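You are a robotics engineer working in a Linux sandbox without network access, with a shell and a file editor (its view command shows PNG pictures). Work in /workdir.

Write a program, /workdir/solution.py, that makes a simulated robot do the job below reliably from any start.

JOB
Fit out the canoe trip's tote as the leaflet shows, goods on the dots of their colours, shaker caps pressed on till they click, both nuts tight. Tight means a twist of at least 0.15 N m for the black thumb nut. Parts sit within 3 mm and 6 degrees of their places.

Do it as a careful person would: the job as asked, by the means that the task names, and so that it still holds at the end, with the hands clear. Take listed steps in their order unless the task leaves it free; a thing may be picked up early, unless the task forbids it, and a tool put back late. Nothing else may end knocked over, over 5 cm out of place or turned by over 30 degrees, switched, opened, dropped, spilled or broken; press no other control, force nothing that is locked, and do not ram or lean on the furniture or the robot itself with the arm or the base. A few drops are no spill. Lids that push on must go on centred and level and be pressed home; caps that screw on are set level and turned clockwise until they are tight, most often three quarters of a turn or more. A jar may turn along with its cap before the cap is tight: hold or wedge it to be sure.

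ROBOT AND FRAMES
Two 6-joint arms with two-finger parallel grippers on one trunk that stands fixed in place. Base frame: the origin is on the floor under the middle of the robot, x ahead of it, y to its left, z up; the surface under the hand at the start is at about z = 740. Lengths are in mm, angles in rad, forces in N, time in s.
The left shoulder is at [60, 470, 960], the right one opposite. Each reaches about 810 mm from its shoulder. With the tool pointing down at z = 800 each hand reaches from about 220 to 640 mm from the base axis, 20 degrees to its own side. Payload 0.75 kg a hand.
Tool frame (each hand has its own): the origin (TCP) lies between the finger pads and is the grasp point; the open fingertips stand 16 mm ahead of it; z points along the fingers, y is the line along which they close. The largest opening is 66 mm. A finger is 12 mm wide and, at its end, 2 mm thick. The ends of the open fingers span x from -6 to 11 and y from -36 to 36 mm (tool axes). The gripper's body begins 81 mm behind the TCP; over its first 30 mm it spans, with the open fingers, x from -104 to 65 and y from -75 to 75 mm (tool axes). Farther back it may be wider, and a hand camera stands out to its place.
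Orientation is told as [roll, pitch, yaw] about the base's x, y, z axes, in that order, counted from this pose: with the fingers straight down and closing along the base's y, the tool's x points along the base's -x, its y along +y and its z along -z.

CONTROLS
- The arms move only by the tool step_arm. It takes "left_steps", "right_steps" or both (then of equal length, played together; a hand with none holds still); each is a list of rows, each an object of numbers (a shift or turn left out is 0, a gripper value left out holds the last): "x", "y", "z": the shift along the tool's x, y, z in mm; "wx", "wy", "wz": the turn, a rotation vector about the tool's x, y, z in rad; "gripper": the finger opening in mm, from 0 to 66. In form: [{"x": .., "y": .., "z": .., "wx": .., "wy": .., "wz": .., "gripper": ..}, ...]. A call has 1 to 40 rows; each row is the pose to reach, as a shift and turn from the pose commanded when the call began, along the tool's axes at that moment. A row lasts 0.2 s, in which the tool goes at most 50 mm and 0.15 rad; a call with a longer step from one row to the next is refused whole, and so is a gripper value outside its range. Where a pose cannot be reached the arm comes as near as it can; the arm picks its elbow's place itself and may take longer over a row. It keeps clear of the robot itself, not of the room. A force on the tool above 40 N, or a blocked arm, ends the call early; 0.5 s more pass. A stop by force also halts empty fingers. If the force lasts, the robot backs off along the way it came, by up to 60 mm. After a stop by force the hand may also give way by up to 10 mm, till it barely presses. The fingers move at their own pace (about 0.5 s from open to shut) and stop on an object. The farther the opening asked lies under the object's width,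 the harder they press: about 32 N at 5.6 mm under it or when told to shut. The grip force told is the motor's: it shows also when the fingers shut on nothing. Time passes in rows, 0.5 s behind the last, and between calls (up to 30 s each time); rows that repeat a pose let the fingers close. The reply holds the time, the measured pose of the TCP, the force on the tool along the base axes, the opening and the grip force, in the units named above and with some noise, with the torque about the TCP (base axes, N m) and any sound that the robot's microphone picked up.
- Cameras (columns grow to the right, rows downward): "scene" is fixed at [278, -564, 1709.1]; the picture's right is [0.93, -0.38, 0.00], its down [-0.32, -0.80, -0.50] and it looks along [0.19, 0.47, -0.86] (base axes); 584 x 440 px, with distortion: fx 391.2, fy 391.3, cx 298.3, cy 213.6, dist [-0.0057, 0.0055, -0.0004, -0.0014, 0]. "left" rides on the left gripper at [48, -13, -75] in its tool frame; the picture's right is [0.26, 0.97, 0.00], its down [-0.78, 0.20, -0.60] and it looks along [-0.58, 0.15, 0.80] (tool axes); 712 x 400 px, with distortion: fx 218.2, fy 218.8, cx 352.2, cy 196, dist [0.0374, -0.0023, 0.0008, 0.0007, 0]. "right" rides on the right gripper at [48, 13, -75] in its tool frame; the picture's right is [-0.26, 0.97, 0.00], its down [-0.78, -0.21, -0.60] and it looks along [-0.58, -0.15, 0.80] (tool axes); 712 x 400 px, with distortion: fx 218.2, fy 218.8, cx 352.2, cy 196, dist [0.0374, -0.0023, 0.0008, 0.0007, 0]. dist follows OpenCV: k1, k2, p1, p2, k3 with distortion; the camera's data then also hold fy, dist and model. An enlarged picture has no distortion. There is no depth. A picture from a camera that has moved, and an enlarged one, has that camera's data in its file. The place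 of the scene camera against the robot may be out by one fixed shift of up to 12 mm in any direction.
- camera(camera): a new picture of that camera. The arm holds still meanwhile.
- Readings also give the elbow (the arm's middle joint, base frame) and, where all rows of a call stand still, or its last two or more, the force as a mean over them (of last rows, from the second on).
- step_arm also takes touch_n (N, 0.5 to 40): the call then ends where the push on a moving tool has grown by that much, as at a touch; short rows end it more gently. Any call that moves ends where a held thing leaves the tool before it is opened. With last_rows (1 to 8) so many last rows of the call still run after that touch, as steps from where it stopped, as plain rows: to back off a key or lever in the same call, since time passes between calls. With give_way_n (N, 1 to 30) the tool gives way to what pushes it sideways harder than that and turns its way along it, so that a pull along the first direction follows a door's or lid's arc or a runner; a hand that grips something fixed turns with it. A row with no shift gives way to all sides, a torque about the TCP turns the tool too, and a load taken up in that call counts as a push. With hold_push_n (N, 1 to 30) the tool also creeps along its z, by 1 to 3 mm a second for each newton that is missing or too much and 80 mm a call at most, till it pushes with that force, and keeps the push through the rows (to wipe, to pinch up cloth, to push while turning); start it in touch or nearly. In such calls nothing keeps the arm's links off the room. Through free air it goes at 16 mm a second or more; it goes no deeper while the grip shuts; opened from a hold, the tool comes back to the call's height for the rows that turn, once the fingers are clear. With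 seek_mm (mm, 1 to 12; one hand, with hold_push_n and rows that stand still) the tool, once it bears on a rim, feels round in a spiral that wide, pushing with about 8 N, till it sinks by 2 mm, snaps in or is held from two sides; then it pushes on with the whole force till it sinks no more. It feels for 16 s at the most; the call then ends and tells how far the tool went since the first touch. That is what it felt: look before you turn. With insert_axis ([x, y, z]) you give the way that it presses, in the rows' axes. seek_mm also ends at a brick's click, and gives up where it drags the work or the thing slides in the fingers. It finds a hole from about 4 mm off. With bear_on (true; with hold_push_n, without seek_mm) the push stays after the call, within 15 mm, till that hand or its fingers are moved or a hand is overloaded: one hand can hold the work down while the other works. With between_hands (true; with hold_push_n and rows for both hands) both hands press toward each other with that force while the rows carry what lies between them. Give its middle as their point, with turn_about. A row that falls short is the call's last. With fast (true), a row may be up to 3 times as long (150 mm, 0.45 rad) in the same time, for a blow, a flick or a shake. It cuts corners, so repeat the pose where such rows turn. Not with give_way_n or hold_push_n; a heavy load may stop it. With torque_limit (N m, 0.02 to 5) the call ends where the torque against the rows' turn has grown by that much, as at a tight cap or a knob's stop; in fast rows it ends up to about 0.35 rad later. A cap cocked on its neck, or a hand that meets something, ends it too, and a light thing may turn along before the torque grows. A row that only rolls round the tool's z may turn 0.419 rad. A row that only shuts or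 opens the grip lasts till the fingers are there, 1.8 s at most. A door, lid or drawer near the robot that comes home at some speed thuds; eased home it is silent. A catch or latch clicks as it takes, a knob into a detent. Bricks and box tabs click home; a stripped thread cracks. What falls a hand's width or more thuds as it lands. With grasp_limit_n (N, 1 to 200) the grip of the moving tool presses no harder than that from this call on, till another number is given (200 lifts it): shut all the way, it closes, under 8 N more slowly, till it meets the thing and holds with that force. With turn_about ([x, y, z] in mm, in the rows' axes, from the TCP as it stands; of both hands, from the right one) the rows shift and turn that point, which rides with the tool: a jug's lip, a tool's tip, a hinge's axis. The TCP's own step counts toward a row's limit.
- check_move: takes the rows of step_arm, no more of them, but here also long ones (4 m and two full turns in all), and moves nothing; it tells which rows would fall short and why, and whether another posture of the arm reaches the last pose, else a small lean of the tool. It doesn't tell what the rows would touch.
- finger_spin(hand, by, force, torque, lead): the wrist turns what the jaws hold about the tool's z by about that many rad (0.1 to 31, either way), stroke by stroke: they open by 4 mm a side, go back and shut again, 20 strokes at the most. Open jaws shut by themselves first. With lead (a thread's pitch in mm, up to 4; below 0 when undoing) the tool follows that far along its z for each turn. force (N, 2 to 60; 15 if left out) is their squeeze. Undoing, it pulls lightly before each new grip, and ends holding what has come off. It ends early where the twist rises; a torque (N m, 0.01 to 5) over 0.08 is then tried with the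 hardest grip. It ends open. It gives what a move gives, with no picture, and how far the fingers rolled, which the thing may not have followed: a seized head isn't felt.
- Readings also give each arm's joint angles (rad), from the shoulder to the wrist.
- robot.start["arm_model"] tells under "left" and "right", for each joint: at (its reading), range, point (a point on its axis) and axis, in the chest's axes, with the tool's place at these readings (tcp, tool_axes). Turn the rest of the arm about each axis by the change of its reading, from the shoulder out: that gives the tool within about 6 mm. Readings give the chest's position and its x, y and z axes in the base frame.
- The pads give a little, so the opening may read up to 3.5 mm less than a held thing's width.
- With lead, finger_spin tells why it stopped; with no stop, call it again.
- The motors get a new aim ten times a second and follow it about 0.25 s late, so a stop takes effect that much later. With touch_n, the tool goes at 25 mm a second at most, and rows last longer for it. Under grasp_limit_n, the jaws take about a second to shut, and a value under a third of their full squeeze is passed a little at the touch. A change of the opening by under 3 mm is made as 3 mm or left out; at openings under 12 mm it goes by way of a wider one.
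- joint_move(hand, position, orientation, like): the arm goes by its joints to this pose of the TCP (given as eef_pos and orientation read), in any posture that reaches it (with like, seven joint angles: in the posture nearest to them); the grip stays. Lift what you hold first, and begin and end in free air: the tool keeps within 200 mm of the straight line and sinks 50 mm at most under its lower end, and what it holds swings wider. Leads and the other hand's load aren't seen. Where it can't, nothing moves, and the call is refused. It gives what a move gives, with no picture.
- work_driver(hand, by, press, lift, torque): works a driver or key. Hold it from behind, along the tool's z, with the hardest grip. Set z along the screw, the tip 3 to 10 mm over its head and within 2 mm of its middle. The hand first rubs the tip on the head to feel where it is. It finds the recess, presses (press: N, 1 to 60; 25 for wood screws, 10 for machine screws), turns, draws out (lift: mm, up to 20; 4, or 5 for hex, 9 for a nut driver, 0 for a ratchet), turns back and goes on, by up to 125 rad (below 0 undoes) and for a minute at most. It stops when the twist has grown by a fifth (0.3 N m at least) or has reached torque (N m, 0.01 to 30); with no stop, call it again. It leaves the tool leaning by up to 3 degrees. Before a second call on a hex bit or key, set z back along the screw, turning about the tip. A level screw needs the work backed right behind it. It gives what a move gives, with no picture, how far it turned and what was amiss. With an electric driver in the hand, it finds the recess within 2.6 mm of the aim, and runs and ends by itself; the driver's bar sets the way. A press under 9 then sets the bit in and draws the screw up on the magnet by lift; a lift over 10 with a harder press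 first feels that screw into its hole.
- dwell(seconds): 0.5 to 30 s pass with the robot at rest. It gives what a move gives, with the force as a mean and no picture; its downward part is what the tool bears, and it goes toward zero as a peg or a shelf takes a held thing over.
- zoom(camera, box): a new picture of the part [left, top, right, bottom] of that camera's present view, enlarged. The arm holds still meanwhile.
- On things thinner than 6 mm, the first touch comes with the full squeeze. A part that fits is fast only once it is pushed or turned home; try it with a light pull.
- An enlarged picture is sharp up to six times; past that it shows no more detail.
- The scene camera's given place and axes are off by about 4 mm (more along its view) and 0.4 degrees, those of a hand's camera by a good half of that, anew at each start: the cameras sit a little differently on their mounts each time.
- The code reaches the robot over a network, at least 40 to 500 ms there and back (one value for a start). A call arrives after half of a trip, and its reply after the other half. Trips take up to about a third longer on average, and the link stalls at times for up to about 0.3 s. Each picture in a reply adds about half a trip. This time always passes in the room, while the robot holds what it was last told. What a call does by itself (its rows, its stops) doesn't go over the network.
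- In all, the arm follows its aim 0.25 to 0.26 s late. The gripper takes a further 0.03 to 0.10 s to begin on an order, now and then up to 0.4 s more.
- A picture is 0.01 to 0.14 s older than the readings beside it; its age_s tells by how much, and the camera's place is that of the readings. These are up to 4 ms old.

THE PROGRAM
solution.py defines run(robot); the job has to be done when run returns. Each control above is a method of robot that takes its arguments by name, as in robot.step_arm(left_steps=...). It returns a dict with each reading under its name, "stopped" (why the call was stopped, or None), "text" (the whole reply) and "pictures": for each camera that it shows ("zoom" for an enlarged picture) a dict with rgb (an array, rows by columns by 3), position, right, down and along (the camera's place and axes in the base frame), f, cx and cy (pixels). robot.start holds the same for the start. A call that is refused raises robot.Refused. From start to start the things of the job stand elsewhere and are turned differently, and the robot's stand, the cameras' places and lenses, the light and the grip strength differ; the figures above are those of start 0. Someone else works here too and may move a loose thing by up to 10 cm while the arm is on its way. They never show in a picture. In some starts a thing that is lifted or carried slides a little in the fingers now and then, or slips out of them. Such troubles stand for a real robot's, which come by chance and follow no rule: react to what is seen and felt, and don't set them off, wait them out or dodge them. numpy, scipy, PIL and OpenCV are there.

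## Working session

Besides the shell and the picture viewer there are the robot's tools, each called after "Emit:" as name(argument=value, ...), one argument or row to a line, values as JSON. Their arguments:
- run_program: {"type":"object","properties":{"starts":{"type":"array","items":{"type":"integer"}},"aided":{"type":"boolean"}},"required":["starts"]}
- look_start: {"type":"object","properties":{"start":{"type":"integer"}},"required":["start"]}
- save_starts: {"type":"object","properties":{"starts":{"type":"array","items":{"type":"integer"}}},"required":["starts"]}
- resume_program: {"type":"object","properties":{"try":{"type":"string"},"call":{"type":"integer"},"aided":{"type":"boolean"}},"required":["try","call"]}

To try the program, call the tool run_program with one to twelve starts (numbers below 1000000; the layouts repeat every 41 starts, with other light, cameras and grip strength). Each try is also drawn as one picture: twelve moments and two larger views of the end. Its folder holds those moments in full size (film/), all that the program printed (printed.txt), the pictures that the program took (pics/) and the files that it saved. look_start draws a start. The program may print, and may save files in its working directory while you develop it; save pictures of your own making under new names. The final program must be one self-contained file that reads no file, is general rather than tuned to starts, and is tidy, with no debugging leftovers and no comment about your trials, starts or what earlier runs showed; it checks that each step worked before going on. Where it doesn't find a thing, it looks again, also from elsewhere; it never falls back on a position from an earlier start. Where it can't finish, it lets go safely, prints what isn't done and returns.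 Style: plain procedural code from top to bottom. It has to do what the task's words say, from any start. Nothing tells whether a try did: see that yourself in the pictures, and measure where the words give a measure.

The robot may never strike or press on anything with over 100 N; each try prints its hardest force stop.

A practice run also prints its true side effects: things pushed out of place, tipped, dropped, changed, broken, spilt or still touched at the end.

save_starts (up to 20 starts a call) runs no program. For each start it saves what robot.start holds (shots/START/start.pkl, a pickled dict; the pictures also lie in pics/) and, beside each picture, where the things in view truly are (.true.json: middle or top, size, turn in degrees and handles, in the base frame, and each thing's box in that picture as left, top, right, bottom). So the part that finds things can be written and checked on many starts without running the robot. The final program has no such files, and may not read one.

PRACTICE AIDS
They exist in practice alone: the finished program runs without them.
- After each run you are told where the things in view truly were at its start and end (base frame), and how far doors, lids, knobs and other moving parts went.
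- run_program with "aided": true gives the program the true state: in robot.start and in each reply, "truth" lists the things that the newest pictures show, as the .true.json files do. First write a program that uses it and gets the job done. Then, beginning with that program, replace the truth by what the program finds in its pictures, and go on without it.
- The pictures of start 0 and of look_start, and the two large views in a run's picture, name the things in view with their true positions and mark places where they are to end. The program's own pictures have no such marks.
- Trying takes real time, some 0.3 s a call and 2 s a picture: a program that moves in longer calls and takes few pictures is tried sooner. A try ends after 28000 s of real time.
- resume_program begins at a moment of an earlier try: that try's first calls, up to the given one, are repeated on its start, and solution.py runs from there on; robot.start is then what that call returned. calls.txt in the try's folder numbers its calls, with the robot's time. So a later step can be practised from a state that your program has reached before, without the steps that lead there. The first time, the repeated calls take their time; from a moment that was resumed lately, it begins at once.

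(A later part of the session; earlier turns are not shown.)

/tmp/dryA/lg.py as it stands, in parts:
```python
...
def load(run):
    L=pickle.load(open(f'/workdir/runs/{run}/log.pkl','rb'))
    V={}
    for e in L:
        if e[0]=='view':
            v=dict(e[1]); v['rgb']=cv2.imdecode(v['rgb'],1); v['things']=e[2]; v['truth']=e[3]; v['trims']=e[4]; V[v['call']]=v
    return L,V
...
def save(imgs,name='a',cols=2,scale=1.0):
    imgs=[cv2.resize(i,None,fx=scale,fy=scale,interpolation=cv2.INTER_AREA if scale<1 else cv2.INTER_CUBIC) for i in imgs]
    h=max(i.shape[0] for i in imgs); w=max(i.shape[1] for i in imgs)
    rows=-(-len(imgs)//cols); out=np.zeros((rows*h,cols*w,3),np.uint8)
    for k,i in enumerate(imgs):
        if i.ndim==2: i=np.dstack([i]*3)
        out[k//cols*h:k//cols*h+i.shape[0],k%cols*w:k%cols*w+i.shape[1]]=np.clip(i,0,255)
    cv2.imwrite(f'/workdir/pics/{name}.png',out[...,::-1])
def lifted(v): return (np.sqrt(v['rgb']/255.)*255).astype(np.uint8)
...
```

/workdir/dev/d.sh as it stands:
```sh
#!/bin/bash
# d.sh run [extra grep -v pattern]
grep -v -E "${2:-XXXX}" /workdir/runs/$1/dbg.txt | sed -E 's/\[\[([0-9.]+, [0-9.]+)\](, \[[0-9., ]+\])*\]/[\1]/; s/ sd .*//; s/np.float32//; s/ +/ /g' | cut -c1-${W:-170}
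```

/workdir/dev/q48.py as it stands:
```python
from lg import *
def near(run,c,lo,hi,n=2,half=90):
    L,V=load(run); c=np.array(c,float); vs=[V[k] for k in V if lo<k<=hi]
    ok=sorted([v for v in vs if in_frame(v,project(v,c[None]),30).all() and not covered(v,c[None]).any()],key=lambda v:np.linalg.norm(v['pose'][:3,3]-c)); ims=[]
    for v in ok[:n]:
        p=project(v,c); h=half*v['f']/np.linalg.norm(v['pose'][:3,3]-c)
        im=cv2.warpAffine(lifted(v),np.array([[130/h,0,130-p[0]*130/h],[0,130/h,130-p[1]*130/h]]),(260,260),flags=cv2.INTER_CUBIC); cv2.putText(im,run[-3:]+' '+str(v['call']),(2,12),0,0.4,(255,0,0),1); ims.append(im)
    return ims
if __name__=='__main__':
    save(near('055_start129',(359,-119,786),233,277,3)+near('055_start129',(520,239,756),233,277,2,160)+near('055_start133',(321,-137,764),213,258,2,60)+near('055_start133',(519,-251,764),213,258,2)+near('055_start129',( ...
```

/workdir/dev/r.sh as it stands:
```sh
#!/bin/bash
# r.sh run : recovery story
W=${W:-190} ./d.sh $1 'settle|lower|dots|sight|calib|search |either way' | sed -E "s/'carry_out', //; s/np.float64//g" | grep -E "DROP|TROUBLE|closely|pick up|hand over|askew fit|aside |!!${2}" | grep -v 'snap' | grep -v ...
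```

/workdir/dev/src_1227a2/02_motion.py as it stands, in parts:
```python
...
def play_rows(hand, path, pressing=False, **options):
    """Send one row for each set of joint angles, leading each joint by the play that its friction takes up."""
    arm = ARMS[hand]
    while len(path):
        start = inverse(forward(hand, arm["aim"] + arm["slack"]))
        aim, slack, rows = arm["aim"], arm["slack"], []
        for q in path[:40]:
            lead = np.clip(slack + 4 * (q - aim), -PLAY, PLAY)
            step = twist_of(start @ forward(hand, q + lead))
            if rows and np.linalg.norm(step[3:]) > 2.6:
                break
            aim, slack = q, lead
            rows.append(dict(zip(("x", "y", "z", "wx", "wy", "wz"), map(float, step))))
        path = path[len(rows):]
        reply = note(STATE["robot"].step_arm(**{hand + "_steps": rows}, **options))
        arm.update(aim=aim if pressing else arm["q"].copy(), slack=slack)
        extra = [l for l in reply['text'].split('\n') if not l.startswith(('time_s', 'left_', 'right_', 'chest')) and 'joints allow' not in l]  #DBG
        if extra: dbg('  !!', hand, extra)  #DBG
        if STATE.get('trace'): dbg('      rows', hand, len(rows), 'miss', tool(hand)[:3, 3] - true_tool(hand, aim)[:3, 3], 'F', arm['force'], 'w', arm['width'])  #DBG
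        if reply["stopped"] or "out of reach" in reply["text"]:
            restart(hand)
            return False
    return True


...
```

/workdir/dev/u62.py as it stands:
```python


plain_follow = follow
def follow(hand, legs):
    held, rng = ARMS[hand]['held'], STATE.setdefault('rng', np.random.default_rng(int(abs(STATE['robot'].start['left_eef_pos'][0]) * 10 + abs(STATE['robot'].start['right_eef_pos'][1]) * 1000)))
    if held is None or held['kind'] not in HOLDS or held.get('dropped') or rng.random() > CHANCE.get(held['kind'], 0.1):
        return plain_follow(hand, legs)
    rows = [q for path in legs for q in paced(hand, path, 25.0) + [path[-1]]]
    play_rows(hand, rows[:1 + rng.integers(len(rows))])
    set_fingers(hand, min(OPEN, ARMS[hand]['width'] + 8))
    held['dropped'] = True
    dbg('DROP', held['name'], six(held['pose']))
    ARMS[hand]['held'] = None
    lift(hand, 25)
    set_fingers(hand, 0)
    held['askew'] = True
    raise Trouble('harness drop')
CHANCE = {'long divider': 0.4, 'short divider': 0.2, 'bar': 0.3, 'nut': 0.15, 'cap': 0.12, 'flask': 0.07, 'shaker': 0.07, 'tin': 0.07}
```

```bash
cd /workdir/dev; for s in 166 167 168; do echo "== $s"; ./r.sh 056_start$s | cut -c1-175; done
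```

```text
== 166
[89 163s] aside bar left 0.01 [1.5, 0.0, 19.5, 0.0, 180.0, 0.0] [411.28, 473.81, 740.0, 0.0, 0.0, 0.02]
[238 488s] DROP short divider [361.86, 181.69, 942.12, 0.44, -0.17, 0.06]
[240 491s] TROUBLE harness drop ['put_short_divider', 'slot_in', 'travel', 'follow']
[287 580s] closely short divider 0.8700000047683716 486 [387.14, 183.36, 795.83, 20.89, -0.43, 178.03]
[287 580s] closely short divider 0.7599999904632568 477 [401.01, 183.01, 854.18, -1.12, -166.62, -0.41]
[287 580s] pick up short divider left [-21.45, 0.0, 52.1, -179.75, 0.0, 9.42] 5.0 [420.06, 182.77, 841.55, -1.14, -172.61, -0.36]
[289 585s] askew fit 0.93 [1.77, -3.17, 1.05, -3.08, -0.77, 0.01]
[296 595s] hand over left short divider [-20.93, -0.21, 50.54, 179.73, -0.05, -8.49] [51.91, -0.0, 48.3, -155.88, 0.0, 90.0] [0.85, 0.09, 1.61, 0.16, 0.98, 1.92]
[300 606s] askew fit 0.8 [-1.71, 0.55, -0.48, 0.23, 0.4, 0.04]
[309 621s] hand over right short divider [49.15, -0.16, 46.48, -155.75, -0.04, 90.09] [-30.54, 0.0, 51.79, 179.75, -0.0, 9.42] [1.16, 0.38, 1.09, -0.24, 1.15, -0.16]
[314 628s] askew fit 0.89 [0.4, -0.19, -0.11, -0.09, 0.26, 0.06]
[358 709s] !! right ['heard: thud', 'stopped in row 7 (right hand): the held thing left the tool; the commanded pose is now the measured one']
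[358 709s] TROUBLE the right hand was stopped on its way ['put_good', 'travel', 'follow', 'follow']
[407 810s] closely syrup flask 0.800000011920929 303 [294.52, -339.12, 763.17, 35.35, 83.34, -36.25]
[407 810s] pick up syrup flask right [-6.43, 0.0, 73.81, 0.0, 132.0, 0.0] 48.6 [345.69, -392.05, 771.47, -55.18, -130.12, -20.39]
[409 817s] askew fit 0.81 [-2.52, 0.33, 0.26, -0.14, 1.32, -0.0]
[432 871s] !! right ['heard: thud', 'stopped in row 7 (right hand): the held thing left the tool; the commanded pose is now the measured one']
[432 871s] TROUBLE the right hand was stopped on its way ['put_good', 'travel', 'follow', 'follow']
[480 953s] closely syrup flask 0.8799999952316284 313 [277.34, -321.76, 741.56, 0.02, 0.03, 0.0]
[480 953s] closely syrup flask 0.3199999928474426 220 [276.85, -320.35, 852.02, 177.99, 0.0, 2.32]
[505 1002s] DROP syrup flask [298.12, 43.05, 824.7, 0.84, -0.81, 69.97]
[507 1005s] TROUBLE harness drop ['put_good', 'travel', 'follow']
[553 1074s] pick up syrup flask right [1.5, 0.0, 86.0, 0.0, 180.0, 0.0] 48.6 [296.91, 39.69, 835.13, 103.21, -147.47, 0.0]
[555 1091s] askew fit 0.88 [-0.08, -0.99, 1.16, -0.11, 0.05, 0.0]
[606 1185s] !! right ['stopped in row 6 (right hand): the held thing left the tool; the commanded pose is now the measured one']
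[606 1185s] TROUBLE the right hand was stopped on its way up ['put_good', 'fetch', 'take', 'lift']
[655 1267s] closely oil flask 0.8700000047683716 305 [431.74, -292.09, 741.69, 0.1, 0.01, 40.1]
[655 1267s] closely oil flask 0.23999999463558197 212 [430.67, -291.04, 851.44, 166.81, 60.87, 2.26]
[681 1333s] DROP match tin [464.24, 23.61, 791.26, -0.91, -0.89, 50.12]
[683 1336s] TROUBLE harness drop ['put_good', 'fetch', 'set_down', 'travel', 'follow']
[731 1438s] closely match tin 0.7599999904632568 177 [594.61, 84.58, 765.46, 51.37, 79.94, -50.58]
[731 1438s] pick up match tin left [-9.27, -1.63, 25.3, -5.24, 59.84, 9.07] 46.6 [603.69, 60.77, 774.34, 84.1, 124.19, -10.06]
[733 1445s] askew fit 0.65 [0.49, 0.41, 0.28, 0.2, -0.52, -0.0]
[740 1455s] hand over left match tin [-8.85, -1.35, 24.83, -5.62, 60.86, 8.84] [1.5, 0.0, 76.0, 0.0, 180.0, 0.0] [1.18, 0.23, 1.46, -0.71, 0.82, 0.34]
[744 1466s] askew fit 0.7 [3.16, -5.64, 2.16, -4.71, -2.69, -0.01]
== 167
[90 144s] aside bar left 0.03 [1.5, 0.0, 19.5, 0.0, 180.0, 0.0] [530.02, 396.23, 740.0, 0.0, 0.0, 0.03]
[99 194s] DROP bar [505.42, 204.71, 926.3, -0.85, 0.55, -43.93]
[101 197s] TROUBLE harness drop ['arrange', 'move_aside', 'set_down', 'travel', 'follow']
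[148 285s] closely bar 0.8500000238418579 295 [511.19, 180.02, 763.94, 97.0, -8.23, -10.13]
[148 285s] pick up bar left [84.27, 12.28, 8.0, 89.64, 9.42, 9.42] 16.0 [592.25, 154.04, 772.31, -172.16, 18.48, -16.28]
[151 295s] askew fit 0.78 [-0.39, -1.97, -0.84, -2.87, -0.18, -2.17]
[162 313s] hand over left bar [84.6, 12.22, 8.26, 89.45, 9.32, 8.55] [-2.54, 0.0, 19.29, 179.75, -0.0, 9.42] [0.78, 0.62, 1.07, 1.05, 1.09, -2.66]
[167 327s] askew fit 0.34 [-0.59, -4.11, -0.25, 3.07, 0.08, 1.12]
[167 327s] TROUBLE the bar isn't where it was ['set_right', 'put_back', 'bring_round', 'hand_over', 'grasp', 'look_before_grasp']
[168 327s] hand over left bar [83.95, 12.95, 7.91, 89.07, 10.08, 8.92] [-2.54, 0.0, 19.29, 179.75, -0.0, 9.42] [0.78, 0.6, 1.09, 1.06, 1.07, -2.66]
[175 342s] askew fit 0.26 [-0.5, -4.41, 0.36, 2.52, 0.19, 2.69]
[175 342s] TROUBLE the bar isn't where it was ['free_hands', 'put_back', 'bring_round', 'hand_over', 'grasp', 'look_before_grasp']
[228 446s] closely bar 0.7300000190734863 124 [306.91, -66.26, 799.12, 92.43, -0.07, -28.78]
[228 446s] pick up bar left [-15.24, 13.53, 8.0, -24.24, 114.04, -114.04] 16.0 [294.61, -70.93, 816.62, 28.2, 172.06, 0.33]
[231 454s] askew fit 0.76 [-0.48, 0.61, -1.35, 2.98, -0.36, 0.07]
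[239 465s] hand over left bar [-15.58, 12.33, 8.02, -24.53, 114.47, -113.01] [25.61, -0.0, 19.91, -179.01, 0.0, 18.82] [0.74, 0.3, 1.48, 0.9, 1.15, -0.21]
[243 477s] askew fit 0.88 [-0.54, -1.05, 0.67, 1.07, -0.14, 0.38]
[259 505s] aside bar left 0.03 [1.5, 0.0, 19.5, 0.0, 180.0, 0.0] [530.02, 396.23, 740.0, 0.0, 0.0, 0.03]
[302 603s] !! left ['stops so far: 1, the hardest at 42 N', 'stopped in row 6 (left hand): the force on the tool passed its limit at 42 N (the readings are from after the stop
[304 606s] !! left ['stops so far: 1, the hardest at 42 N']
[308 614s] !! left ['stops so far: 1, the hardest at 42 N']
[309 615s] !! left ['stops so far: 1, the hardest at 42 N']
[311 618s] !! left ['stops so far: 1, the hardest at 42 N']
[313 620s] !! left ['stops so far: 1, the hardest at 42 N']
[315 622s] !! left ['stops so far: 1, the hardest at 42 N']
[317 624s] !! left ['stops so far: 1, the hardest at 42 N']
[319 627s] !! left ['stops so far: 1, the hardest at 42 N']
[321 629s] !! left ['stops so far: 1, the hardest at 42 N']
[323 631s] !! left ['stops so far: 1, the hardest at 42 N']
[325 634s] !! left ['stops so far: 1, the hardest at 42 N']
[327 635s] !! left ['stops so far: 1, the hardest at 42 N']
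[329 638s] !! left ['stops so far: 1, the hardest at 42 N']
[330 639s] !! right ['stops so far: 1, the hardest at 42 N']
[332 642s] !! right ['stops so far: 1, the hardest at 42 N']
[334 645s] !! right ['stops so far: 1, the hardest at 42 N']
[336 646s] !! right ['stops so far: 1, the hardest at 42 N']
[338 649s] !! right ['stops so far: 1, the hardest at 42 N']
[340 652s] !! right ['stops so far: 1, the hardest at 42 N']
[342 653s] !! right ['stops so far: 1, the hardest at 42 N']
[344 656s] !! right ['stops so far: 1, the hardest at 42 N']
[346 658s] !! right ['stops so far: 1, the hardest at 42 N']
[348 660s] !! right ['stops so far: 1, the hardest at 42 N']
[350 662s] !! right ['stops so far: 1, the hardest at 42 N']
[351 696s] !! left ['stops so far: 1, the hardest at 42 N']
[354 699s] !! left ['stops so far: 1, the hardest at 42 N']
[355 701s] !! left ['stops so far: 1, the hardest at 42 N']
[356 703s] !! left ['stops so far: 1, the hardest at 42 N']
[358 706s] !! left ['stops so far: 1, the hardest at 42 N']
[359 709s] !! left ['stops so far: 1, the hardest at 42 N']
[360 710s] DROP long divider [497.38, 172.59, 932.77, -1.37, -1.18, -14.85]
[361 712s] !! left ['stops so far: 1, the hardest at 42 N']
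[362 713s] TROUBLE harness drop ['put_long_divider', 'slot_in', 'travel', 'follow']
[365 719s] !! left ['stops so far: 1, the hardest at 42 N']
[366 720s] !! left ['stops so far: 1, the hardest at 42 N']
[368 723s] !! left ['stops so far: 1, the hardest at 42 N']
[370 726s] !! left ['stops so far: 1, the hardest at 42 N']
[372 728s] !! left ['stops so far: 1, the hardest at 42 N']
[374 730s] !! left ['stops so far: 1, the hardest at 42 N']
[376 733s] !! left ['stops so far: 1, the hardest at 42 N']
[378 735s] !! left ['stops so far: 1, the hardest at 42 N']
[380 737s] !! left ['stops so far: 1, the hardest at 42 N']
[382 740s] !! left ['stops so far: 1, the hardest at 42 N']
[384 741s] !! left ['stops so far: 1, the hardest at 42 N']
[386 744s] !! left ['stops so far: 1, the hardest at 42 N']
[387 745s] !! right ['stops so far: 1, the hardest at 42 N']
[389 748s] !! right ['stops so far: 1, the hardest at 42 N']
[391 751s] !! right ['stops so far: 1, the hardest at 42 N']
[393 752s] !! right ['stops so far: 1, the hardest at 42 N']
[395 755s] !! right ['stops so far: 1, the hardest at 42 N']
[397 758s] !! right ['stops so far: 1, the hardest at 42 N']
[399 760s] !! right ['stops so far: 1, the hardest at 42 N']
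[401 762s] !! right ['stops so far: 1, the hardest at 42 N']
[403 764s] !! right ['stops so far: 1, the hardest at 42 N']
[405 766s] !! right ['stops so far: 1, the hardest at 42 N']
[407 769s] !! right ['stops so far: 1, the hardest at 42 N']
[408 803s] !! left ['stops so far: 1, the hardest at 42 N']
[409 803s] closely long divider 0.9399999976158142 492 [498.67, 171.71, 740.94, -0.45, -0.05, -14.89]
[409 803s] closely long divider 0.8199999928474426 476 [498.65, 172.26, 801.06, 178.01, -23.25, 0.09]
[409 803s] pick up long divider left [21.5, 0.0, 52.0, 0.0, 180.0, 0.0] 5.0 [519.46, 166.59, 792.98, 23.31, 178.43, -0.7]
[410 807s] !! left ['stops so far: 1, the hardest at 42 N']
[411 807s] askew fit 0.8 [-1.63, -0.57, 0.96, 0.42, 0.59, -0.0]
[413 810s] !! left ['stops so far: 1, the hardest at 42 N']
[414 811s] !! left ['stops so far: 1, the hardest at 42 N']
[415 813s] !! left ['stops so far: 1, the hardest at 42 N']
[417 816s] !! left ['stops so far: 1, the hardest at 42 N']
[419 825s] !! left ['stops so far: 1, the hardest at 42 N']
[420 829s] !! right ['stops so far: 1, the hardest at 42 N']
[423 832s] !! left ['stops so far: 1, the hardest at 42 N']
[426 833s] !! left ['stops so far: 1, the hardest at 42 N']
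[427 835s] !! left ['stops so far: 1, the hardest at 42 N']
[428 837s] !! left ['stops so far: 1, the hardest at 42 N']
[429 839s] !! left ['stops so far: 1, the hardest at 42 N']
[430 841s] !! left ['stops so far: 1, the hardest at 42 N']
[431 843s] !! left ['stops so far: 1, the hardest at 42 N']
[432 845s] !! left ['stops so far: 1, the hardest at 42 N']
[433 847s] !! left ['stops so far: 1, the hardest at 42 N']
[436 850s] !! left ['stops so far: 1, the hardest at 42 N']
[439 852s] !! left ['stops so far: 1, the hardest at 42 N']
[442 855s] !! left ['stops so far: 1, the hardest at 42 N']
[446 858s] !! left ['stops so far: 1, the hardest at 42 N']
[447 863s] !! right ['stops so far: 1, the hardest at 42 N']
[448 868s] !! left ['stops so far: 1, the hardest at 42 N']
[452 872s] !! left ['stops so far: 1, the hardest at 42 N']
[453 874s] !! left ['stops so far: 1, the hardest at 42 N']
[454 876s] !! left ['stops so far: 1, the hardest at 42 N']
[456 879s] !! left ['stops so far: 1, the hardest at 42 N']
[457 886s] !! left ['stops so far: 1, the hardest at 42 N']
[458 890s] !! right ['stops so far: 1, the hardest at 42 N']
[461 891s] !! left ['stops so far: 1, the hardest at 42 N']
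[462 893s] !! left ['stops so far: 1, the hardest at 42 N']
[463 895s] !! left ['stops so far: 1, the hardest at 42 N']
[464 897s] !! left ['stops so far: 1, the hardest at 42 N']
[465 899s] !! left ['stops so far: 1, the hardest at 42 N']
[466 901s] !! left ['stops so far: 1, the hardest at 42 N']
[467 903s] !! left ['stops so far: 1, the hardest at 42 N']
[468 905s] !! left ['stops so far: 1, the hardest at 42 N']
[469 907s] !! left ['stops so far: 1, the hardest at 42 N']
[470 909s] !! left ['stops so far: 1, the hardest at 42 N']
[471 911s] !! left ['stops so far: 1, the hardest at 42 N']
[472 913s] !! left ['stops so far: 1, the hardest at 42 N']
[473 915s] !! left ['stops so far: 1, the hardest at 42 N']
[474 917s] !! left ['stops so far: 1, the hardest at 42 N']
[475 919s] !! left ['stops so far: 1, the hardest at 42 N']
[476 921s] !! left ['stops so far: 1, the hardest at 42 N']
[477 923s] !! left ['stops so far: 1, the hardest at 42 N']
[478 925s] !! left ['stops so far: 1, the hardest at 42 N']
[481 928s] !! left ['stops so far: 1, the hardest at 42 N']
[484 930s] !! left ['stops so far: 1, the hardest at 42 N']
[487 933s] !! left ['stops so far: 1, the hardest at 42 N']
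[491 936s] !! left ['stops so far: 1, the hardest at 42 N']
[492 940s] !! right ['stops so far: 1, the hardest at 42 N']
[493 945s] !! left ['stops so far: 1, the hardest at 42 N']
[497 949s] !! left ['stops so far: 1, the hardest at 42 N']
[498 951s] !! left ['stops so far: 1, the hardest at 42 N']
[499 953s] !! left ['stops so far: 1, the hardest at 42 N']
[501 956s] !! left ['stops so far: 1, the hardest at 42 N']
[502 962s] !! left ['stops so far: 1, the hardest at 42 N']
[503 966s] !! right ['stops so far: 1, the hardest at 42 N']
[506 968s] !! left ['stops so far: 1, the hardest at 42 N']
[507 970s] !! left ['stops so far: 1, the hardest at 42 N']
[508 972s] !! left ['stops so far: 1, the hardest at 42 N']
[509 974s] !! left ['stops so far: 1, the hardest at 42 N']
[510 976s] !! left ['stops so far: 1, the hardest at 42 N']
[511 978s] !! left ['stops so far: 1, the hardest at 42 N']
[512 980s] !! left ['stops so far: 1, the hardest at 42 N']
[513 982s] !! left ['stops so far: 1, the hardest at 42 N']
[514 984s] !! left ['stops so far: 1, the hardest at 42 N']
[515 986s] !! left ['stops so far: 1, the hardest at 42 N']
[516 988s] !! left ['stops so far: 1, the hardest at 42 N']
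[517 990s] !! left ['stops so far: 1, the hardest at 42 N']
[518 992s] !! left ['stops so far: 1, the hardest at 42 N']
[519 994s] !! left ['stops so far: 1, the hardest at 42 N']
[522 996s] !! left ['stops so far: 1, the hardest at 42 N']
[525 999s] !! left ['stops so far: 1, the hardest at 42 N']
[528 1002s] !! left ['stops so far: 1, the hardest at 42 N']
[532 1006s] !! left ['stops so far: 1, the hardest at 42 N']
[533 1010s] !! right ['stops so far: 1, the hardest at 42 N']
[534 1014s] !! left ['stops so far: 1, the hardest at 42 N']
[538 1019s] !! left ['stops so far: 1, the hardest at 42 N']
[539 1021s] !! left ['stops so far: 1, the hardest at 42 N']
[541 1023s] !! left ['stops so far: 1, the hardest at 42 N']
[542 1030s] !! left ['stops so far: 1, the hardest at 42 N']
[543 1034s] !! right ['stops so far: 1, the hardest at 42 N']
[546 1041s] !! left ['stops so far: 1, the hardest at 42 N']
[547 1043s] !! left ['stops so far: 1, the hardest at 42 N']
[548 1045s] !! left ['stops so far: 1, the hardest at 42 N']
[549 1047s] !! left ['stops so far: 1, the hardest at 42 N']
[550 1049s] !! left ['stops so far: 1, the hardest at 42 N']
[551 1051s] !! left ['stops so far: 1, the hardest at 42 N']
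[552 1053s] !! left ['stops so far: 1, the hardest at 42 N']
[553 1055s] !! left ['stops so far: 1, the hardest at 42 N']
[554 1057s] !! left ['stops so far: 1, the hardest at 42 N']
[555 1059s] !! left ['stops so far: 1, the hardest at 42 N']
< truncated lines 211-666 >
...1248 2295s] !! right ['stops so far: 1, the hardest at 42 N']
[1250 2298s] !! right ['stops so far: 1, the hardest at 42 N']
[1252 2299s] !! right ['stops so far: 1, the hardest at 42 N']
[1254 2302s] !! right ['stops so far: 1, the hardest at 42 N']
[1256 2305s] !! right ['stops so far: 1, the hardest at 42 N']
[1258 2306s] !! right ['stops so far: 1, the hardest at 42 N']
[1260 2309s] !! right ['stops so far: 1, the hardest at 42 N']
[1262 2311s] !! right ['stops so far: 1, the hardest at 42 N']
[1264 2313s] !! right ['stops so far: 1, the hardest at 42 N']
[1266 2316s] !! right ['stops so far: 1, the hardest at 42 N']
[1267 2321s] !! left ['stops so far: 1, the hardest at 42 N']
[1268 2321s] closely nut 0.75 154 [623.78, 442.01, 738.82, -0.87, -0.92, -2.19]
[1268 2321s] closely nut 0.6899999976158142 121 [623.95, 441.8, 753.89, -179.22, 3.42, 0.81]
[1269 2325s] !! left ['stops so far: 1, the hardest at 42 N']
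[1272 2327s] !! left ['stops so far: 1, the hardest at 42 N']
[1273 2329s] !! left ['stops so far: 1, the hardest at 42 N']
[1274 2331s] !! left ['stops so far: 1, the hardest at 42 N']
[1275 2333s] !! left ['stops so far: 1, the hardest at 42 N']
[1276 2335s] !! left ['stops so far: 1, the hardest at 42 N']
[1277 2337s] !! left ['stops so far: 1, the hardest at 42 N']
[1278 2339s] !! left ['stops so far: 1, the hardest at 42 N']
[1279 2341s] !! left ['stops so far: 1, the hardest at 42 N']
[1280 2343s] !! left ['stops so far: 1, the hardest at 42 N']
[1282 2346s] !! left ['stops so far: 1, the hardest at 42 N']
[1283 2354s] !! left ['stops so far: 1, the hardest at 42 N']
[1285 2355s] !! left ['stops so far: 1, the hardest at 42 N']
[1286 2357s] !! left ['stops so far: 1, the hardest at 42 N']
[1287 2359s] !! left ['stops so far: 1, the hardest at 42 N']
[1288 2360s] !! left ['stops so far: 1, the hardest at 42 N']
[1289 2364s] !! left ['stops so far: 1, the hardest at 42 N']
[1290 2368s] !! left ['stops so far: 1, the hardest at 42 N']
[1293 2371s] !! left ['stops so far: 1, the hardest at 42 N']
[1294 2376s] !! left ['stops so far: 1, the hardest at 42 N']
[1295 2378s] !! left ['stops so far: 1, the hardest at 42 N']
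[1296 2381s] !! right ['stops so far: 1, the hardest at 42 N']
[1297 2383s] !! right ['stops so far: 1, the hardest at 42 N']
[1298 2384s] !! right ['stops so far: 1, the hardest at 42 N']
[1300 2386s] !! right ['stops so far: 1, the hardest at 42 N']
[1301 2388s] !! right ['stops so far: 1, the hardest at 42 N']
[1303 2394s] !! right ['stops so far: 1, the hardest at 42 N']
[1304 2398s] !! right ['stops so far: 1, the hardest at 42 N']
[1305 2401s] !! right ['stops so far: 1, the hardest at 42 N']
[1307 2403s] !! right ['stops so far: 1, the hardest at 42 N']
[1308 2405s] !! right ['stops so far: 1, the hardest at 42 N']
[1309 2407s] !! right ['stops so far: 1, the hardest at 42 N']
[1310 2408s] !! right ['stops so far: 1, the hardest at 42 N']
[1312 2410s] !! right ['stops so far: 1, the hardest at 42 N']
[1313 2412s] !! right ['stops so far: 1, the hardest at 42 N']
[1315 2418s] !! right ['stops so far: 1, the hardest at 42 N']
[1316 2421s] !! right ['stops so far: 1, the hardest at 42 N']
[1317 2424s] !! right ['stops so far: 1, the hardest at 42 N']
[1319 2427s] !! right ['stops so far: 1, the hardest at 42 N']
[1320 2429s] !! right ['stops so far: 1, the hardest at 42 N']
[1321 2431s] !! right ['stops so far: 1, the hardest at 42 N']
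[1322 2432s] !! right ['stops so far: 1, the hardest at 42 N']
[1324 2434s] !! right ['stops so far: 1, the hardest at 42 N']
[1325 2436s] !! right ['stops so far: 1, the hardest at 42 N']
[1326 2438s] !! right ['stops so far: 1, the hardest at 42 N']
[1328 2445s] !! right ['stops so far: 1, the hardest at 42 N']
[1329 2448s] !! right ['stops so far: 1, the hardest at 42 N']
[1330 2452s] !! right ['stops so far: 1, the hardest at 42 N']
[1332 2454s] !! right ['stops so far: 1, the hardest at 42 N']
[1333 2456s] !! right ['stops so far: 1, the hardest at 42 N']
[1334 2458s] !! right ['stops so far: 1, the hardest at 42 N']
[1335 2459s] !! right ['stops so far: 1, the hardest at 42 N']
[1337 2461s] !! right ['stops so far: 1, the hardest at 42 N']
[1338 2463s] !! right ['stops so far: 1, the hardest at 42 N']
[1340 2470s] !! right ['stops so far: 1, the hardest at 42 N']
[1341 2474s] !! right ['stops so far: 1, the hardest at 42 N']
[1342 2477s] !! right ['stops so far: 1, the hardest at 42 N']
[1344 2480s] !! right ['stops so far: 1, the hardest at 42 N']
[1345 2481s] !! right ['stops so far: 1, the hardest at 42 N']
[1346 2483s] !! right ['stops so far: 1, the hardest at 42 N']
[1347 2484s] !! right ['stops so far: 1, the hardest at 42 N']
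[1349 2487s] !! right ['stops so far: 1, the hardest at 42 N']
[1350 2489s] !! right ['stops so far: 1, the hardest at 42 N']
[1351 2491s] !! right ['stops so far: 1, the hardest at 42 N']
[1353 2498s] !! right ['stops so far: 1, the hardest at 42 N']
[1354 2501s] !! right ['stops so far: 1, the hardest at 42 N']
[1355 2504s] !! right ['stops so far: 1, the hardest at 42 N']
[1357 2507s] !! right ['stops so far: 1, the hardest at 42 N']
[1358 2509s] !! right ['stops so far: 1, the hardest at 42 N']
[1359 2511s] !! right ['stops so far: 1, the hardest at 42 N']
[1360 2512s] !! right ['stops so far: 1, the hardest at 42 N']
[1362 2514s] !! right ['stops so far: 1, the hardest at 42 N']
[1363 2516s] !! right ['stops so far: 1, the hardest at 42 N']
[1365 2523s] !! right ['stops so far: 1, the hardest at 42 N']
[1366 2527s] !! right ['stops so far: 1, the hardest at 42 N']
[1367 2530s] !! right ['stops so far: 1, the hardest at 42 N']
[1369 2532s] !! right ['stops so far: 1, the hardest at 42 N']
[1370 2534s] !! right ['stops so far: 1, the hardest at 42 N']
[1371 2536s] !! right ['stops so far: 1, the hardest at 42 N']
[1372 2537s] !! right ['stops so far: 1, the hardest at 42 N']
[1374 2540s] !! right ['stops so far: 1, the hardest at 42 N']
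[1375 2542s] !! right ['stops so far: 1, the hardest at 42 N']
[1377 2549s] !! right ['stops so far: 1, the hardest at 42 N']
[1379 2553s] !! right ['stops so far: 1, the hardest at 42 N']
[1380 2555s] !! right ['stops so far: 1, the hardest at 42 N']
[1381 2556s] !! right ['stops so far: 1, the hardest at 42 N']
[1382 2557s] !! right ['stops so far: 1, the hardest at 42 N']
[1384 2560s] !! right ['stops so far: 1, the hardest at 42 N']
[1385 2562s] !! right ['stops so far: 1, the hardest at 42 N']
[1386 2563s] !! right ['stops so far: 1, the hardest at 42 N']
[1388 2566s] !! right ['stops so far: 1, the hardest at 42 N']
[1389 2568s] !! right ['stops so far: 1, the hardest at 42 N']
[1390 2570s] !! right ['stops so far: 1, the hardest at 42 N']
[1393 2574s] !! right ['stops so far: 1, the hardest at 42 N']
[1394 2576s] !! right ['stops so far: 1, the hardest at 42 N']
[1395 2577s] !! right ['stops so far: 1, the hardest at 42 N']
[1397 2579s] !! right ['stops so far: 1, the hardest at 42 N']
[1399 2585s] !! right ['stops so far: 1, the hardest at 42 N']
[1400 2587s] !! right ['stops so far: 1, the hardest at 42 N']
[1401 2590s] !! left ['stops so far: 1, the hardest at 42 N']
[1402 2592s] !! left ['stops so far: 1, the hardest at 42 N']
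[1403 2593s] !! left ['stops so far: 1, the hardest at 42 N']
[1406 2596s] !! left ['stops so far: 1, the hardest at 42 N']
[1407 2598s] !! left ['stops so far: 1, the hardest at 42 N']
[1409 2604s] !! left ['stops so far: 1, the hardest at 42 N']
[1410 2607s] !! left ['stops so far: 1, the hardest at 42 N']
[1411 2611s] !! left ['stops so far: 1, the hardest at 42 N']
[1413 2613s] !! left ['stops so far: 1, the hardest at 42 N']
[1414 2615s] !! left ['stops so far: 1, the hardest at 42 N']
[1415 2617s] !! left ['stops so far: 1, the hardest at 42 N']
[1416 2618s] !! left ['stops so far: 1, the hardest at 42 N']
[1418 2620s] !! left ['stops so far: 1, the hardest at 42 N']
[1419 2622s] !! left ['stops so far: 1, the hardest at 42 N']
[1421 2628s] !! left ['stops so far: 1, the hardest at 42 N']
[1422 2631s] !! left ['stops so far: 1, the hardest at 42 N']
[1423 2634s] !! left ['stops so far: 1, the hardest at 42 N']
[1425 2638s] !! left ['stops so far: 1, the hardest at 42 N']
[1426 2640s] !! left ['stops so far: 1, the hardest at 42 N']
[1427 2641s] !! left ['stops so far: 1, the hardest at 42 N']
[1428 2643s] !! left ['stops so far: 1, the hardest at 42 N']
[1430 2645s] !! left ['stops so far: 1, the hardest at 42 N']
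[1431 2647s] !! left ['stops so far: 1, the hardest at 42 N']
[1433 2652s] !! left ['stops so far: 1, the hardest at 42 N']
[1434 2656s] !! left ['stops so far: 1, the hardest at 42 N']
[1435 2659s] !! left ['stops so far: 1, the hardest at 42 N']
[1437 2663s] !! left ['stops so far: 1, the hardest at 42 N']
[1438 2664s] !! left ['stops so far: 1, the hardest at 42 N']
[1439 2666s] !! left ['stops so far: 1, the hardest at 42 N']
[1440 2668s] !! left ['stops so far: 1, the hardest at 42 N']
[1442 2670s] !! left ['stops so far: 1, the hardest at 42 N']
[1443 2672s] !! left ['stops so far: 1, the hardest at 42 N']
[1445 2677s] !! left ['stops so far: 1, the hardest at 42 N']
[1446 2681s] !! left ['stops so far: 1, the hardest at 42 N']
[1447 2684s] !! left ['stops so far: 1, the hardest at 42 N']
[1449 2687s] !! left ['stops so far: 1, the hardest at 42 N']
[1450 2689s] !! left ['stops so far: 1, the hardest at 42 N']
[1451 2691s] !! left ['stops so far: 1, the hardest at 42 N']
[1452 2692s] !! left ['stops so far: 1, the hardest at 42 N']
[1454 2694s] !! left ['stops so far: 1, the hardest at 42 N']
[1455 2696s] !! left ['stops so far: 1, the hardest at 42 N']
[1456 2698s] !! left ['stops so far: 1, the hardest at 42 N']
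[1458 2705s] !! left ['stops so far: 1, the hardest at 42 N']
[1459 2708s] !! left ['stops so far: 1, the hardest at 42 N']
[1460 2712s] !! left ['stops so far: 1, the hardest at 42 N']
[1462 2715s] !! left ['stops so far: 1, the hardest at 42 N']
[1463 2717s] !! left ['stops so far: 1, the hardest at 42 N']
[1464 2719s] !! left ['stops so far: 1, the hardest at 42 N']
[1465 2720s] !! left ['stops so far: 1, the hardest at 42 N']
[1467 2722s] !! left ['stops so far: 1, the hardest at 42 N']
[1468 2724s] !! left ['stops so far: 1, the hardest at 42 N']
[1470 2730s] !! left ['stops so far: 1, the hardest at 42 N']
[1471 2733s] !! left ['stops so far: 1, the hardest at 42 N']
[1472 2737s] !! left ['stops so far: 1, the hardest at 42 N']
[1474 2740s] !! left ['stops so far: 1, the hardest at 42 N']
[1475 2742s] !! left ['stops so far: 1, the hardest at 42 N']
[1476 2744s] !! left ['stops so far: 1, the hardest at 42 N']
[1477 2745s] !! left ['stops so far: 1, the hardest at 42 N']
[1479 2747s] !! left ['stops so far: 1, the hardest at 42 N']
[1480 2749s] !! left ['stops so far: 1, the hardest at 42 N']
[1481 2751s] !! left ['stops so far: 1, the hardest at 42 N']
[1483 2757s] !! left ['stops so far: 1, the hardest at 42 N']
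[1485 2761s] !! left ['stops so far: 1, the hardest at 42 N']
[1486 2763s] !! left ['stops so far: 1, the hardest at 42 N']
[1487 2764s] !! left ['stops so far: 1, the hardest at 42 N']
[1488 2765s] !! left ['stops so far: 1, the hardest at 42 N']
[1489 2767s] !! left ['stops so far: 1, the hardest at 42 N']
[1490 2768s] !! left ['stops so far: 1, the hardest at 42 N']
[1491 2770s] !! left ['stops so far: 1, the hardest at 42 N']
[1492 2771s] !! left ['stops so far: 1, the hardest at 42 N']
[1493 2772s] !! left ['stops so far: 1, the hardest at 42 N']
[1494 2774s] !! left ['stops so far: 1, the hardest at 42 N']
[1495 2775s] !! left ['stops so far: 1, the hardest at 42 N']
[1496 2776s] !! left ['stops so far: 1, the hardest at 42 N']
[1498 2779s] !! left ['stops so far: 1, the hardest at 42 N']
[1499 2781s] !! left ['stops so far: 1, the hardest at 42 N']
[1500 2782s] !! left ['stops so far: 1, the hardest at 42 N']
[1502 2785s] !! left ['stops so far: 1, the hardest at 42 N']
[1503 2787s] !! left ['stops so far: 1, the hardest at 42 N']
[1504 2789s] !! left ['stops so far: 1, the hardest at 42 N']
[1507 2793s] !! left ['stops so far: 1, the hardest at 42 N']
[1508 2795s] !! left ['stops so far: 1, the hardest at 42 N']
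[1509 2796s] !! left ['stops so far: 1, the hardest at 42 N']
[1511 2799s] !! left ['stops so far: 1, the hardest at 42 N']
[1513 2801s] !! left ['stops so far: 1, the hardest at 42 N']
[1514 2805s] !! left ['stops so far: 1, the hardest at 42 N']
== 168
[137 273s] DROP short divider [414.15, 309.82, 925.92, 0.28, 0.17, 0.21]
[139 276s] TROUBLE harness drop ['put_short_divider', 'slot_in', 'travel', 'follow']
[186 371s] closely short divider 0.8899999856948853 371 [415.72, 312.0, 748.06, 0.9, 0.57, -0.13]
[186 371s] closely short divider 0.8399999737739563 334 [416.28, 310.83, 807.78, -179.04, 0.01, 0.6]
[186 371s] pick up short divider left [22.5, 0.0, 52.0, 0.0, 180.0, 0.0] 5.0 [438.74, 311.13, 799.83, -0.2, -179.42, -1.41]
[188 376s] askew fit 0.92 [-1.7, 5.06, 2.72, 5.09, 0.56, 0.35]
[195 387s] hand over left short divider [20.98, -0.15, 51.65, 0.3, 179.86, -0.25] [-51.21, 0.0, 56.09, 0.0, 126.0, 0.0] [0.65, 0.44, 1.24, 0.28, 0.98, 1.61]
[199 399s] askew fit 0.88 [2.0, -0.21, -0.59, -0.58, -1.4, -0.21]
[287 563s] DROP short divider [419.03, 389.75, 823.95, 0.13, -0.13, -0.04]
[289 566s] TROUBLE harness drop ['put_short_divider', 'slot_in', 'travel', 'follow']
[337 658s] closely short divider 0.9100000262260437 341 [415.8, 390.75, 749.94, -1.62, 0.87, -179.53]
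[337 658s] closely short divider 0.8999999761581421 337 [417.4, 390.15, 811.14, 0.69, -179.59, -0.88]
[337 658s] pick up short divider left [-22.5, 0.0, 52.0, -180.0, 0.0, 0.0] 5.0 [439.24, 390.43, 801.52, 0.72, -178.96, -0.87]
[339 662s] askew fit 0.88 [-0.0, -4.77, 0.19, -4.39, 0.14, 0.02]
[347 675s] hand over left short divider [-22.67, 0.24, 51.94, -179.95, -0.09, -0.99] [51.21, -0.0, 49.09, -160.38, 0.0, 81.72] [0.78, 0.06, 1.67, 0.4, 0.89, 1.84]
[351 686s] askew fit 0.86 [-1.52, -0.12, -1.68, 0.48, 0.6, -0.11]
[360 702s] hand over right short divider [47.72, 0.1, 46.2, 160.14, 0.04, -82.15] [-30.54, 0.0, 51.79, 179.75, -0.0, 9.42] [1.16, 0.45, 0.96, -0.24, 1.27, -0.18]
[365 710s] askew fit 0.83 [-0.28, 0.6, 0.38, -0.08, 1.23, 0.11]
[654 1345s] TROUBLE the cap isn't where it was ['put_cap', 'fetch', 'take', 'grasp', 'look_before_grasp', 'fit_standing']
[823 1678s] DROP cap [393.31, 25.0, 898.02, -0.73, -0.68, 60.56]
[825 1681s] TROUBLE harness drop ['put_cap', 'fetch', 'set_down', 'travel', 'follow']
[873 1758s] closely cap 0.7099999785423279 121 [325.89, -464.85, 740.14, 0.76, -0.13, 60.56]
[873 1758s] closely cap 0.44999998807907104 197 [325.72, -465.2, 751.34, 155.3, 90.68, 1.2]
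[1037 2176s] DROP nut [394.33, -88.66, 933.5, 0.77, 0.49, 176.03]
[1039 2179s] TROUBLE harness drop ['start_nut', 'travel', 'follow']
[1089 2280s] closely nut 0.8399999737739563 158 [395.25, -117.02, 739.53, -2.97, 0.77, 120.4]
[1089 2280s] closely nut 0.7300000190734863 123 [394.72, -116.21, 755.62, 87.98, 153.52, -2.72]
```

```bash
cd /workdir/dev; for s in 169 170; do echo "== $s"; ./r.sh 056_start$s | cut -c1-175; done
```

```text
== 169
[93 151s] aside bar left 0.02 [1.5, 0.0, 19.5, 0.0, 180.0, 0.0] [400.44, 451.25, 740.0, 0.0, 0.0, -0.13]
[142 289s] DROP long divider [299.23, 63.43, 950.17, 1.01, 0.72, -73.93]
[144 291s] TROUBLE harness drop ['put_long_divider', 'slot_in', 'travel', 'follow']
[191 382s] closely long divider 0.8199999928474426 540 [306.46, 42.6, 777.0, -69.45, 39.98, -67.89]
[191 382s] closely long divider 0.5899999737739563 544 [360.92, 62.16, 792.89, 84.54, -71.12, -40.62]
[191 382s] pick up long divider left [-29.73, -12.28, 30.0, 12.71, -120.95, -120.95] 60.0 [321.21, 81.39, 791.58, 98.06, 140.54, 20.61]
[193 386s] askew fit 0.83 [-0.1, 1.47, 0.53, 3.3, 0.01, -0.18]
[200 397s] hand over left long divider [-30.25, -12.51, 30.08, 12.91, -120.82, -120.92] [45.55, -0.0, 52.1, -179.75, 0.0, 9.42] [0.97, 0.36, 1.29, -0.2, 0.69, -1.4]
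[204 406s] askew fit 0.76 [-0.33, 1.29, 0.29, 0.77, 0.66, -0.05]
[252 491s] DROP short divider [299.46, 4.67, 862.96, 0.91, -0.62, -0.88]
[254 493s] TROUBLE harness drop ['put_short_divider', 'slot_in', 'travel', 'follow']
[305 589s] closely short divider 0.3100000023841858 398 [242.3, 93.76, 781.44, 7.59, 6.7, 89.18]
[305 589s] closely short divider 0.3700000047683716 421 [248.24, 97.01, 842.53, -124.96, -125.42, 5.08]
[305 589s] TROUBLE the short divider isn't where it seemed to be ['set_right', 'look_closely']
[352 678s] closely short divider 0.7200000286102295 353 [298.1, 68.96, 752.07, -0.45, -0.42, 89.34]
[352 678s] closely short divider 0.7699999809265137 339 [297.09, 68.92, 812.77, 127.65, 126.23, 0.74]
[352 678s] pick up short divider right [-3.59, 0.0, 8.0, 0.0, -0.0, 180.0] 5.0 [297.14, 65.33, 804.77, -126.23, 127.66, -0.75]
[355 686s] askew fit 0.76 [-1.61, 0.82, 0.92, 0.42, 0.43, -0.03]
[364 700s] hand over right short divider [-3.17, 0.26, 5.9, -0.27, -0.32, 179.84] [30.54, 0.0, 51.79, -0.0, -174.0, -0.0] [0.55, 0.6, 1.45, 1.9, 1.22, -1.03]
[368 712s] askew fit 0.9 [-2.05, 1.23, 7.29, 0.05, 0.39, -0.05]
[380 738s] !! left ['heard: thud']
[576 1137s] TROUBLE the tote isn't where it was ['put_short_divider', 'slot_in', 'look', 'check_held', 'fit_held', 'fit_all']
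[577 1137s] hand over left short divider [25.16, -0.51, 34.78, -0.65, 147.94, -0.52] [51.21, -0.0, 56.09, -160.38, 0.0, 81.72] [0.76, 0.59, 1.13, 0.77, 0.92, -1.3]
[582 1161s] askew fit 0.36 [1.26, -1.19, 3.53, 1.28, -1.84, -0.24]
[582 1161s] TROUBLE the short divider isn't where it was ['free_hands', 'put_back', 'bring_round', 'hand_over', 'grasp', 'look_before_grasp']
[635 1268s] closely short divider 0.8500000238418579 361 [440.82, 53.11, 742.04, -68.23, -67.47, 69.25]
[635 1268s] closely short divider 0.7699999809265137 383 [380.92, 54.04, 744.39, 70.35, 70.28, 67.38]
[766 1518s] TROUBLE the short divider doesn't go in ['put_short_divider', 'slot_in']
[827 1631s] closely short divider 0.8899999856948853 361 [441.18, 53.08, 742.82, -69.12, -67.44, 69.85]
[827 1631s] closely short divider 0.7799999713897705 382 [381.25, 53.88, 744.36, 70.03, 70.23, 67.44]
[969 1903s] TROUBLE the short divider doesn't go in ['put_short_divider', 'slot_in']
[970 1903s] TROUBLE the hands find no way to pass the short divider between them ['free_hands', 'put_back', 'bring_round', 'hand_over', 'exchange_plan']
[1023 2008s] closely short divider 0.8799999952316284 324 [439.48, -79.13, 742.1, 68.58, -69.78, -69.75]
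[1023 2008s] closely short divider 0.7900000214576721 328 [379.57, -78.33, 742.44, -69.14, 69.81, -69.97]
[1028 2023s] closely short divider 0.8700000047683716 364 [440.87, 53.09, 742.35, -68.69, -67.59, 69.41]
[1028 2023s] closely short divider 0.75 368 [380.85, 53.99, 743.94, 71.16, 70.8, 67.1]
[1028 2023s] pick up short divider right [34.14, 14.5, 30.0, 90.0, -0.0, -0.0] 60.0 [409.1, -112.81, 756.87, 126.22, -127.87, 0.03]
[1032 2036s] askew fit 0.79 [-0.03, 0.95, 0.67, 0.23, -0.06, -0.21]
[1039 2046s] hand over right short divider [34.88, 13.56, 29.89, 90.03, 0.62, -0.32] [-30.54, 0.0, 51.79, 179.75, -0.0, 9.42] [0.9, 0.37, 1.14, -0.19, 1.02, 0.83]
[1043 2057s] askew fit 0.81 [3.13, -0.89, 13.42, -1.05, 0.26, 0.07]
[1059 2093s] TROUBLE the tote isn't where it was ['put_short_divider', 'slot_in', 'look', 'check_held', 'fit_held', 'fit_all']
== 170
[89 138s] aside bar left 0.01 [1.5, 0.0, 19.5, 0.0, 180.0, 0.0] [541.51, 442.64, 740.0, 0.0, 0.0, -0.98]
[128 256s] DROP long divider [422.34, 62.92, 951.02, -0.48, -4.43, -66.64]
[130 258s] TROUBLE harness drop ['put_long_divider', 'slot_in', 'travel', 'follow']
[177 348s] closely long divider 0.8500000238418579 565 [410.6, 53.8, 793.86, 48.56, 92.72, 95.15]
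[177 348s] closely long divider 0.6299999952316284 556 [459.76, 88.05, 795.43, -49.6, -95.35, 93.05]
[177 348s] pick up long divider left [9.59, 11.5, 30.0, 90.0, -0.0, -0.0] 60.0 [429.5, 78.63, 806.11, 83.03, 159.14, 2.06]
[179 352s] askew fit 0.87 [0.6, 1.21, 0.07, 1.3, -0.03, 0.06]
[187 364s] hand over left long divider [8.6, 12.16, 30.25, 90.08, 0.19, 0.25] [-46.61, 0.0, 52.09, 0.0, 168.0, 0.0] [0.86, 0.23, 1.41, 0.24, 0.99, -2.09]
[187 364s] TROUBLE the left hand finds no clear way ['put_long_divider', 'slot_in', 'fetch', 'bring_round', 'hand_over', 'travel']
[188 364s] hand over left long divider [8.6, 12.16, 30.26, 90.06, 0.2, 0.24] [-50.52, 0.0, 51.05, 177.78, -0.0, 28.16] [0.73, 0.7, 0.94, 1.17, 1.36, -2.66]
[188 364s] TROUBLE the left hand finds no clear way ['free_hands', 'put_back', 'bring_round', 'hand_over', 'travel']
[237 458s] closely long divider 0.8600000143051147 566 [410.76, 54.73, 793.77, 48.61, 92.65, 95.1]
[237 458s] closely long divider 0.6499999761581421 558 [459.97, 88.92, 795.34, -49.65, -95.26, 93.03]
[237 458s] pick up long divider left [9.59, 11.5, 30.0, 90.0, -0.0, -0.0] 60.0 [429.69, 79.54, 806.03, 83.14, 159.07, 2.08]
[239 462s] askew fit 0.87 [0.44, 1.41, 0.07, 1.3, -0.04, 0.06]
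[245 470s] hand over left long divider [12.75, 8.39, 30.26, 90.12, 0.46, 0.67] [-46.61, 0.0, 52.09, 0.0, 168.0, 0.0] [0.86, 0.24, 1.41, 0.23, 0.98, -2.09]
[245 470s] TROUBLE the left hand finds no clear way ['put_long_divider', 'slot_in', 'fetch', 'bring_round', 'hand_over', 'travel']
[246 470s] hand over left long divider [12.72, 8.36, 30.26, 90.1, 0.46, 0.67] [-49.55, 0.0, 51.47, 179.01, -0.0, 18.82] [0.73, 0.71, 0.94, 1.16, 1.35, -2.66]
[252 488s] askew fit 0.88 [-1.04, -0.25, 0.67, 0.14, -0.29, -0.19]
[262 506s] hand over right long divider [-50.02, 0.24, 50.46, 178.75, 0.23, 19.79] [27.09, 0.0, 49.21, -0.0, -144.0, -0.0] [0.95, 0.66, 0.77, -0.14, 1.16, 2.48]
[267 523s] askew fit 0.84 [-0.27, -0.71, 0.06, -0.07, -0.28, 0.07]
[830 1595s] DROP cap [359.84, -434.13, 824.31, -0.09, 0.13, -0.04]
[832 1598s] TROUBLE harness drop ['put_cap', 'travel', 'follow']
[880 1663s] closely cap 0.7300000190734863 129 [359.57, -428.15, 739.85, 0.27, 0.3, -0.0]
[880 1663s] closely cap 0.46000000834465027 191 [359.45, -428.39, 750.99, -179.68, -0.0, -0.63]
[1036 1957s] DROP nut [519.84, 69.26, 924.71, 1.43, -1.03, -66.95]
[1038 1959s] TROUBLE harness drop ['start_nut', 'fetch', 'set_down', 'travel', 'follow']
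[1086 2023s] closely nut 0.8199999928474426 149 [520.14, 68.76, 738.65, -0.87, -0.33, 0.0]
[1086 2023s] closely nut 0.800000011920929 118 [520.34, 68.49, 754.18, -179.35, 0.0, 1.48]
[1086 2023s] TROUBLE no hand can reach the nut ['start_nut', 'fetch', 'make_way', 'draw_nearer']
```

```bash
cd /workdir/dev; sed -i "s/('time_s', 'left_', 'right_', 'chest')/('time_s', 'left_', 'right_', 'chest', 'stops so far')/" src/02_motion.py; sed -i "s/| grep -v 'snap'/| grep -v 'snap' | grep -v \"far: [0-9]*, the hardest at [0-9]* N'\\\\]\"/" r.sh; sed -i 's/$/ | head -${N:-45}/;1s/ | head.*//;2s/ | head.*//' r.sh; cat r.sh
./build.sh "ulib.py u62.py"; W=230 ./d.sh 056_start169 | grep -E '^\[(30[0-5]|35[0-2]) ' | grep -E 'askew' | cut -c1-200
cat > q52.py <<'E'
from q48 import *
save(near('056_start169',(290,0,800),254,300,3,130)+[lifted(load('056_start169')[1][c])[::2,::2][:260] for c in (305,)],'a',4)
E
python3 q52.py
```

```text
#!/bin/bash
# r.sh run : recovery story
W=${W:-190} ./d.sh $1 'settle|lower|dots|sight|calib|search |either way' | sed -E "s/'carry_out', //; s/np.float64//g" | grep -E "DROP|TROUBLE|closely|pick up|hand over|askew fit|aside |!!${2}" | grep -v 'snap' | grep -v "far: [0-9]*, the hardest at [0-9]* N'\]" | grep -v 'torque' | head -${N:-45}
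2829 ../solution.py
[302 557s] askew short divider [(0.61, [244.0, 90.0, 813.0], 176), (0.61, [240.0, 87.0, 817.0], 3), (0.56, [239.0, 48.0, 812.0], 172)]
[302 557s] askew short divider [(0.68, [244.0, 91.0, 814.0], 5), (0.61, [244.0, 90.0, 813.0], 176), (0.57, [236.0, 50.0, 811.0], 173)]
[302 557s] askew short divider [(0.7, [244.0, 93.0, 814.0], 5), (0.65, [244.0, 89.0, 813.0], 175), (0.56, [243.0, 64.0, 842.0], 174)]
[350 650s] askew short divider [(0.77, [301.0, 68.0, 780.0], 176), (0.76, [301.0, 67.0, 780.0], 4), (0.74, [298.0, 16.0, 808.0], 4)]
[350 650s] askew short divider [(0.81, [299.0, 65.0, 780.0], 0), (0.77, [299.0, 85.0, 806.0], 176), (0.76, [301.0, 114.0, 779.0], 176)]
[350 650s] askew short divider [(0.82, [299.0, 65.0, 780.0], 0), (0.76, [301.0, 113.0, 779.0], 176), (0.75, [299.0, 85.0, 807.0], 176)]
```

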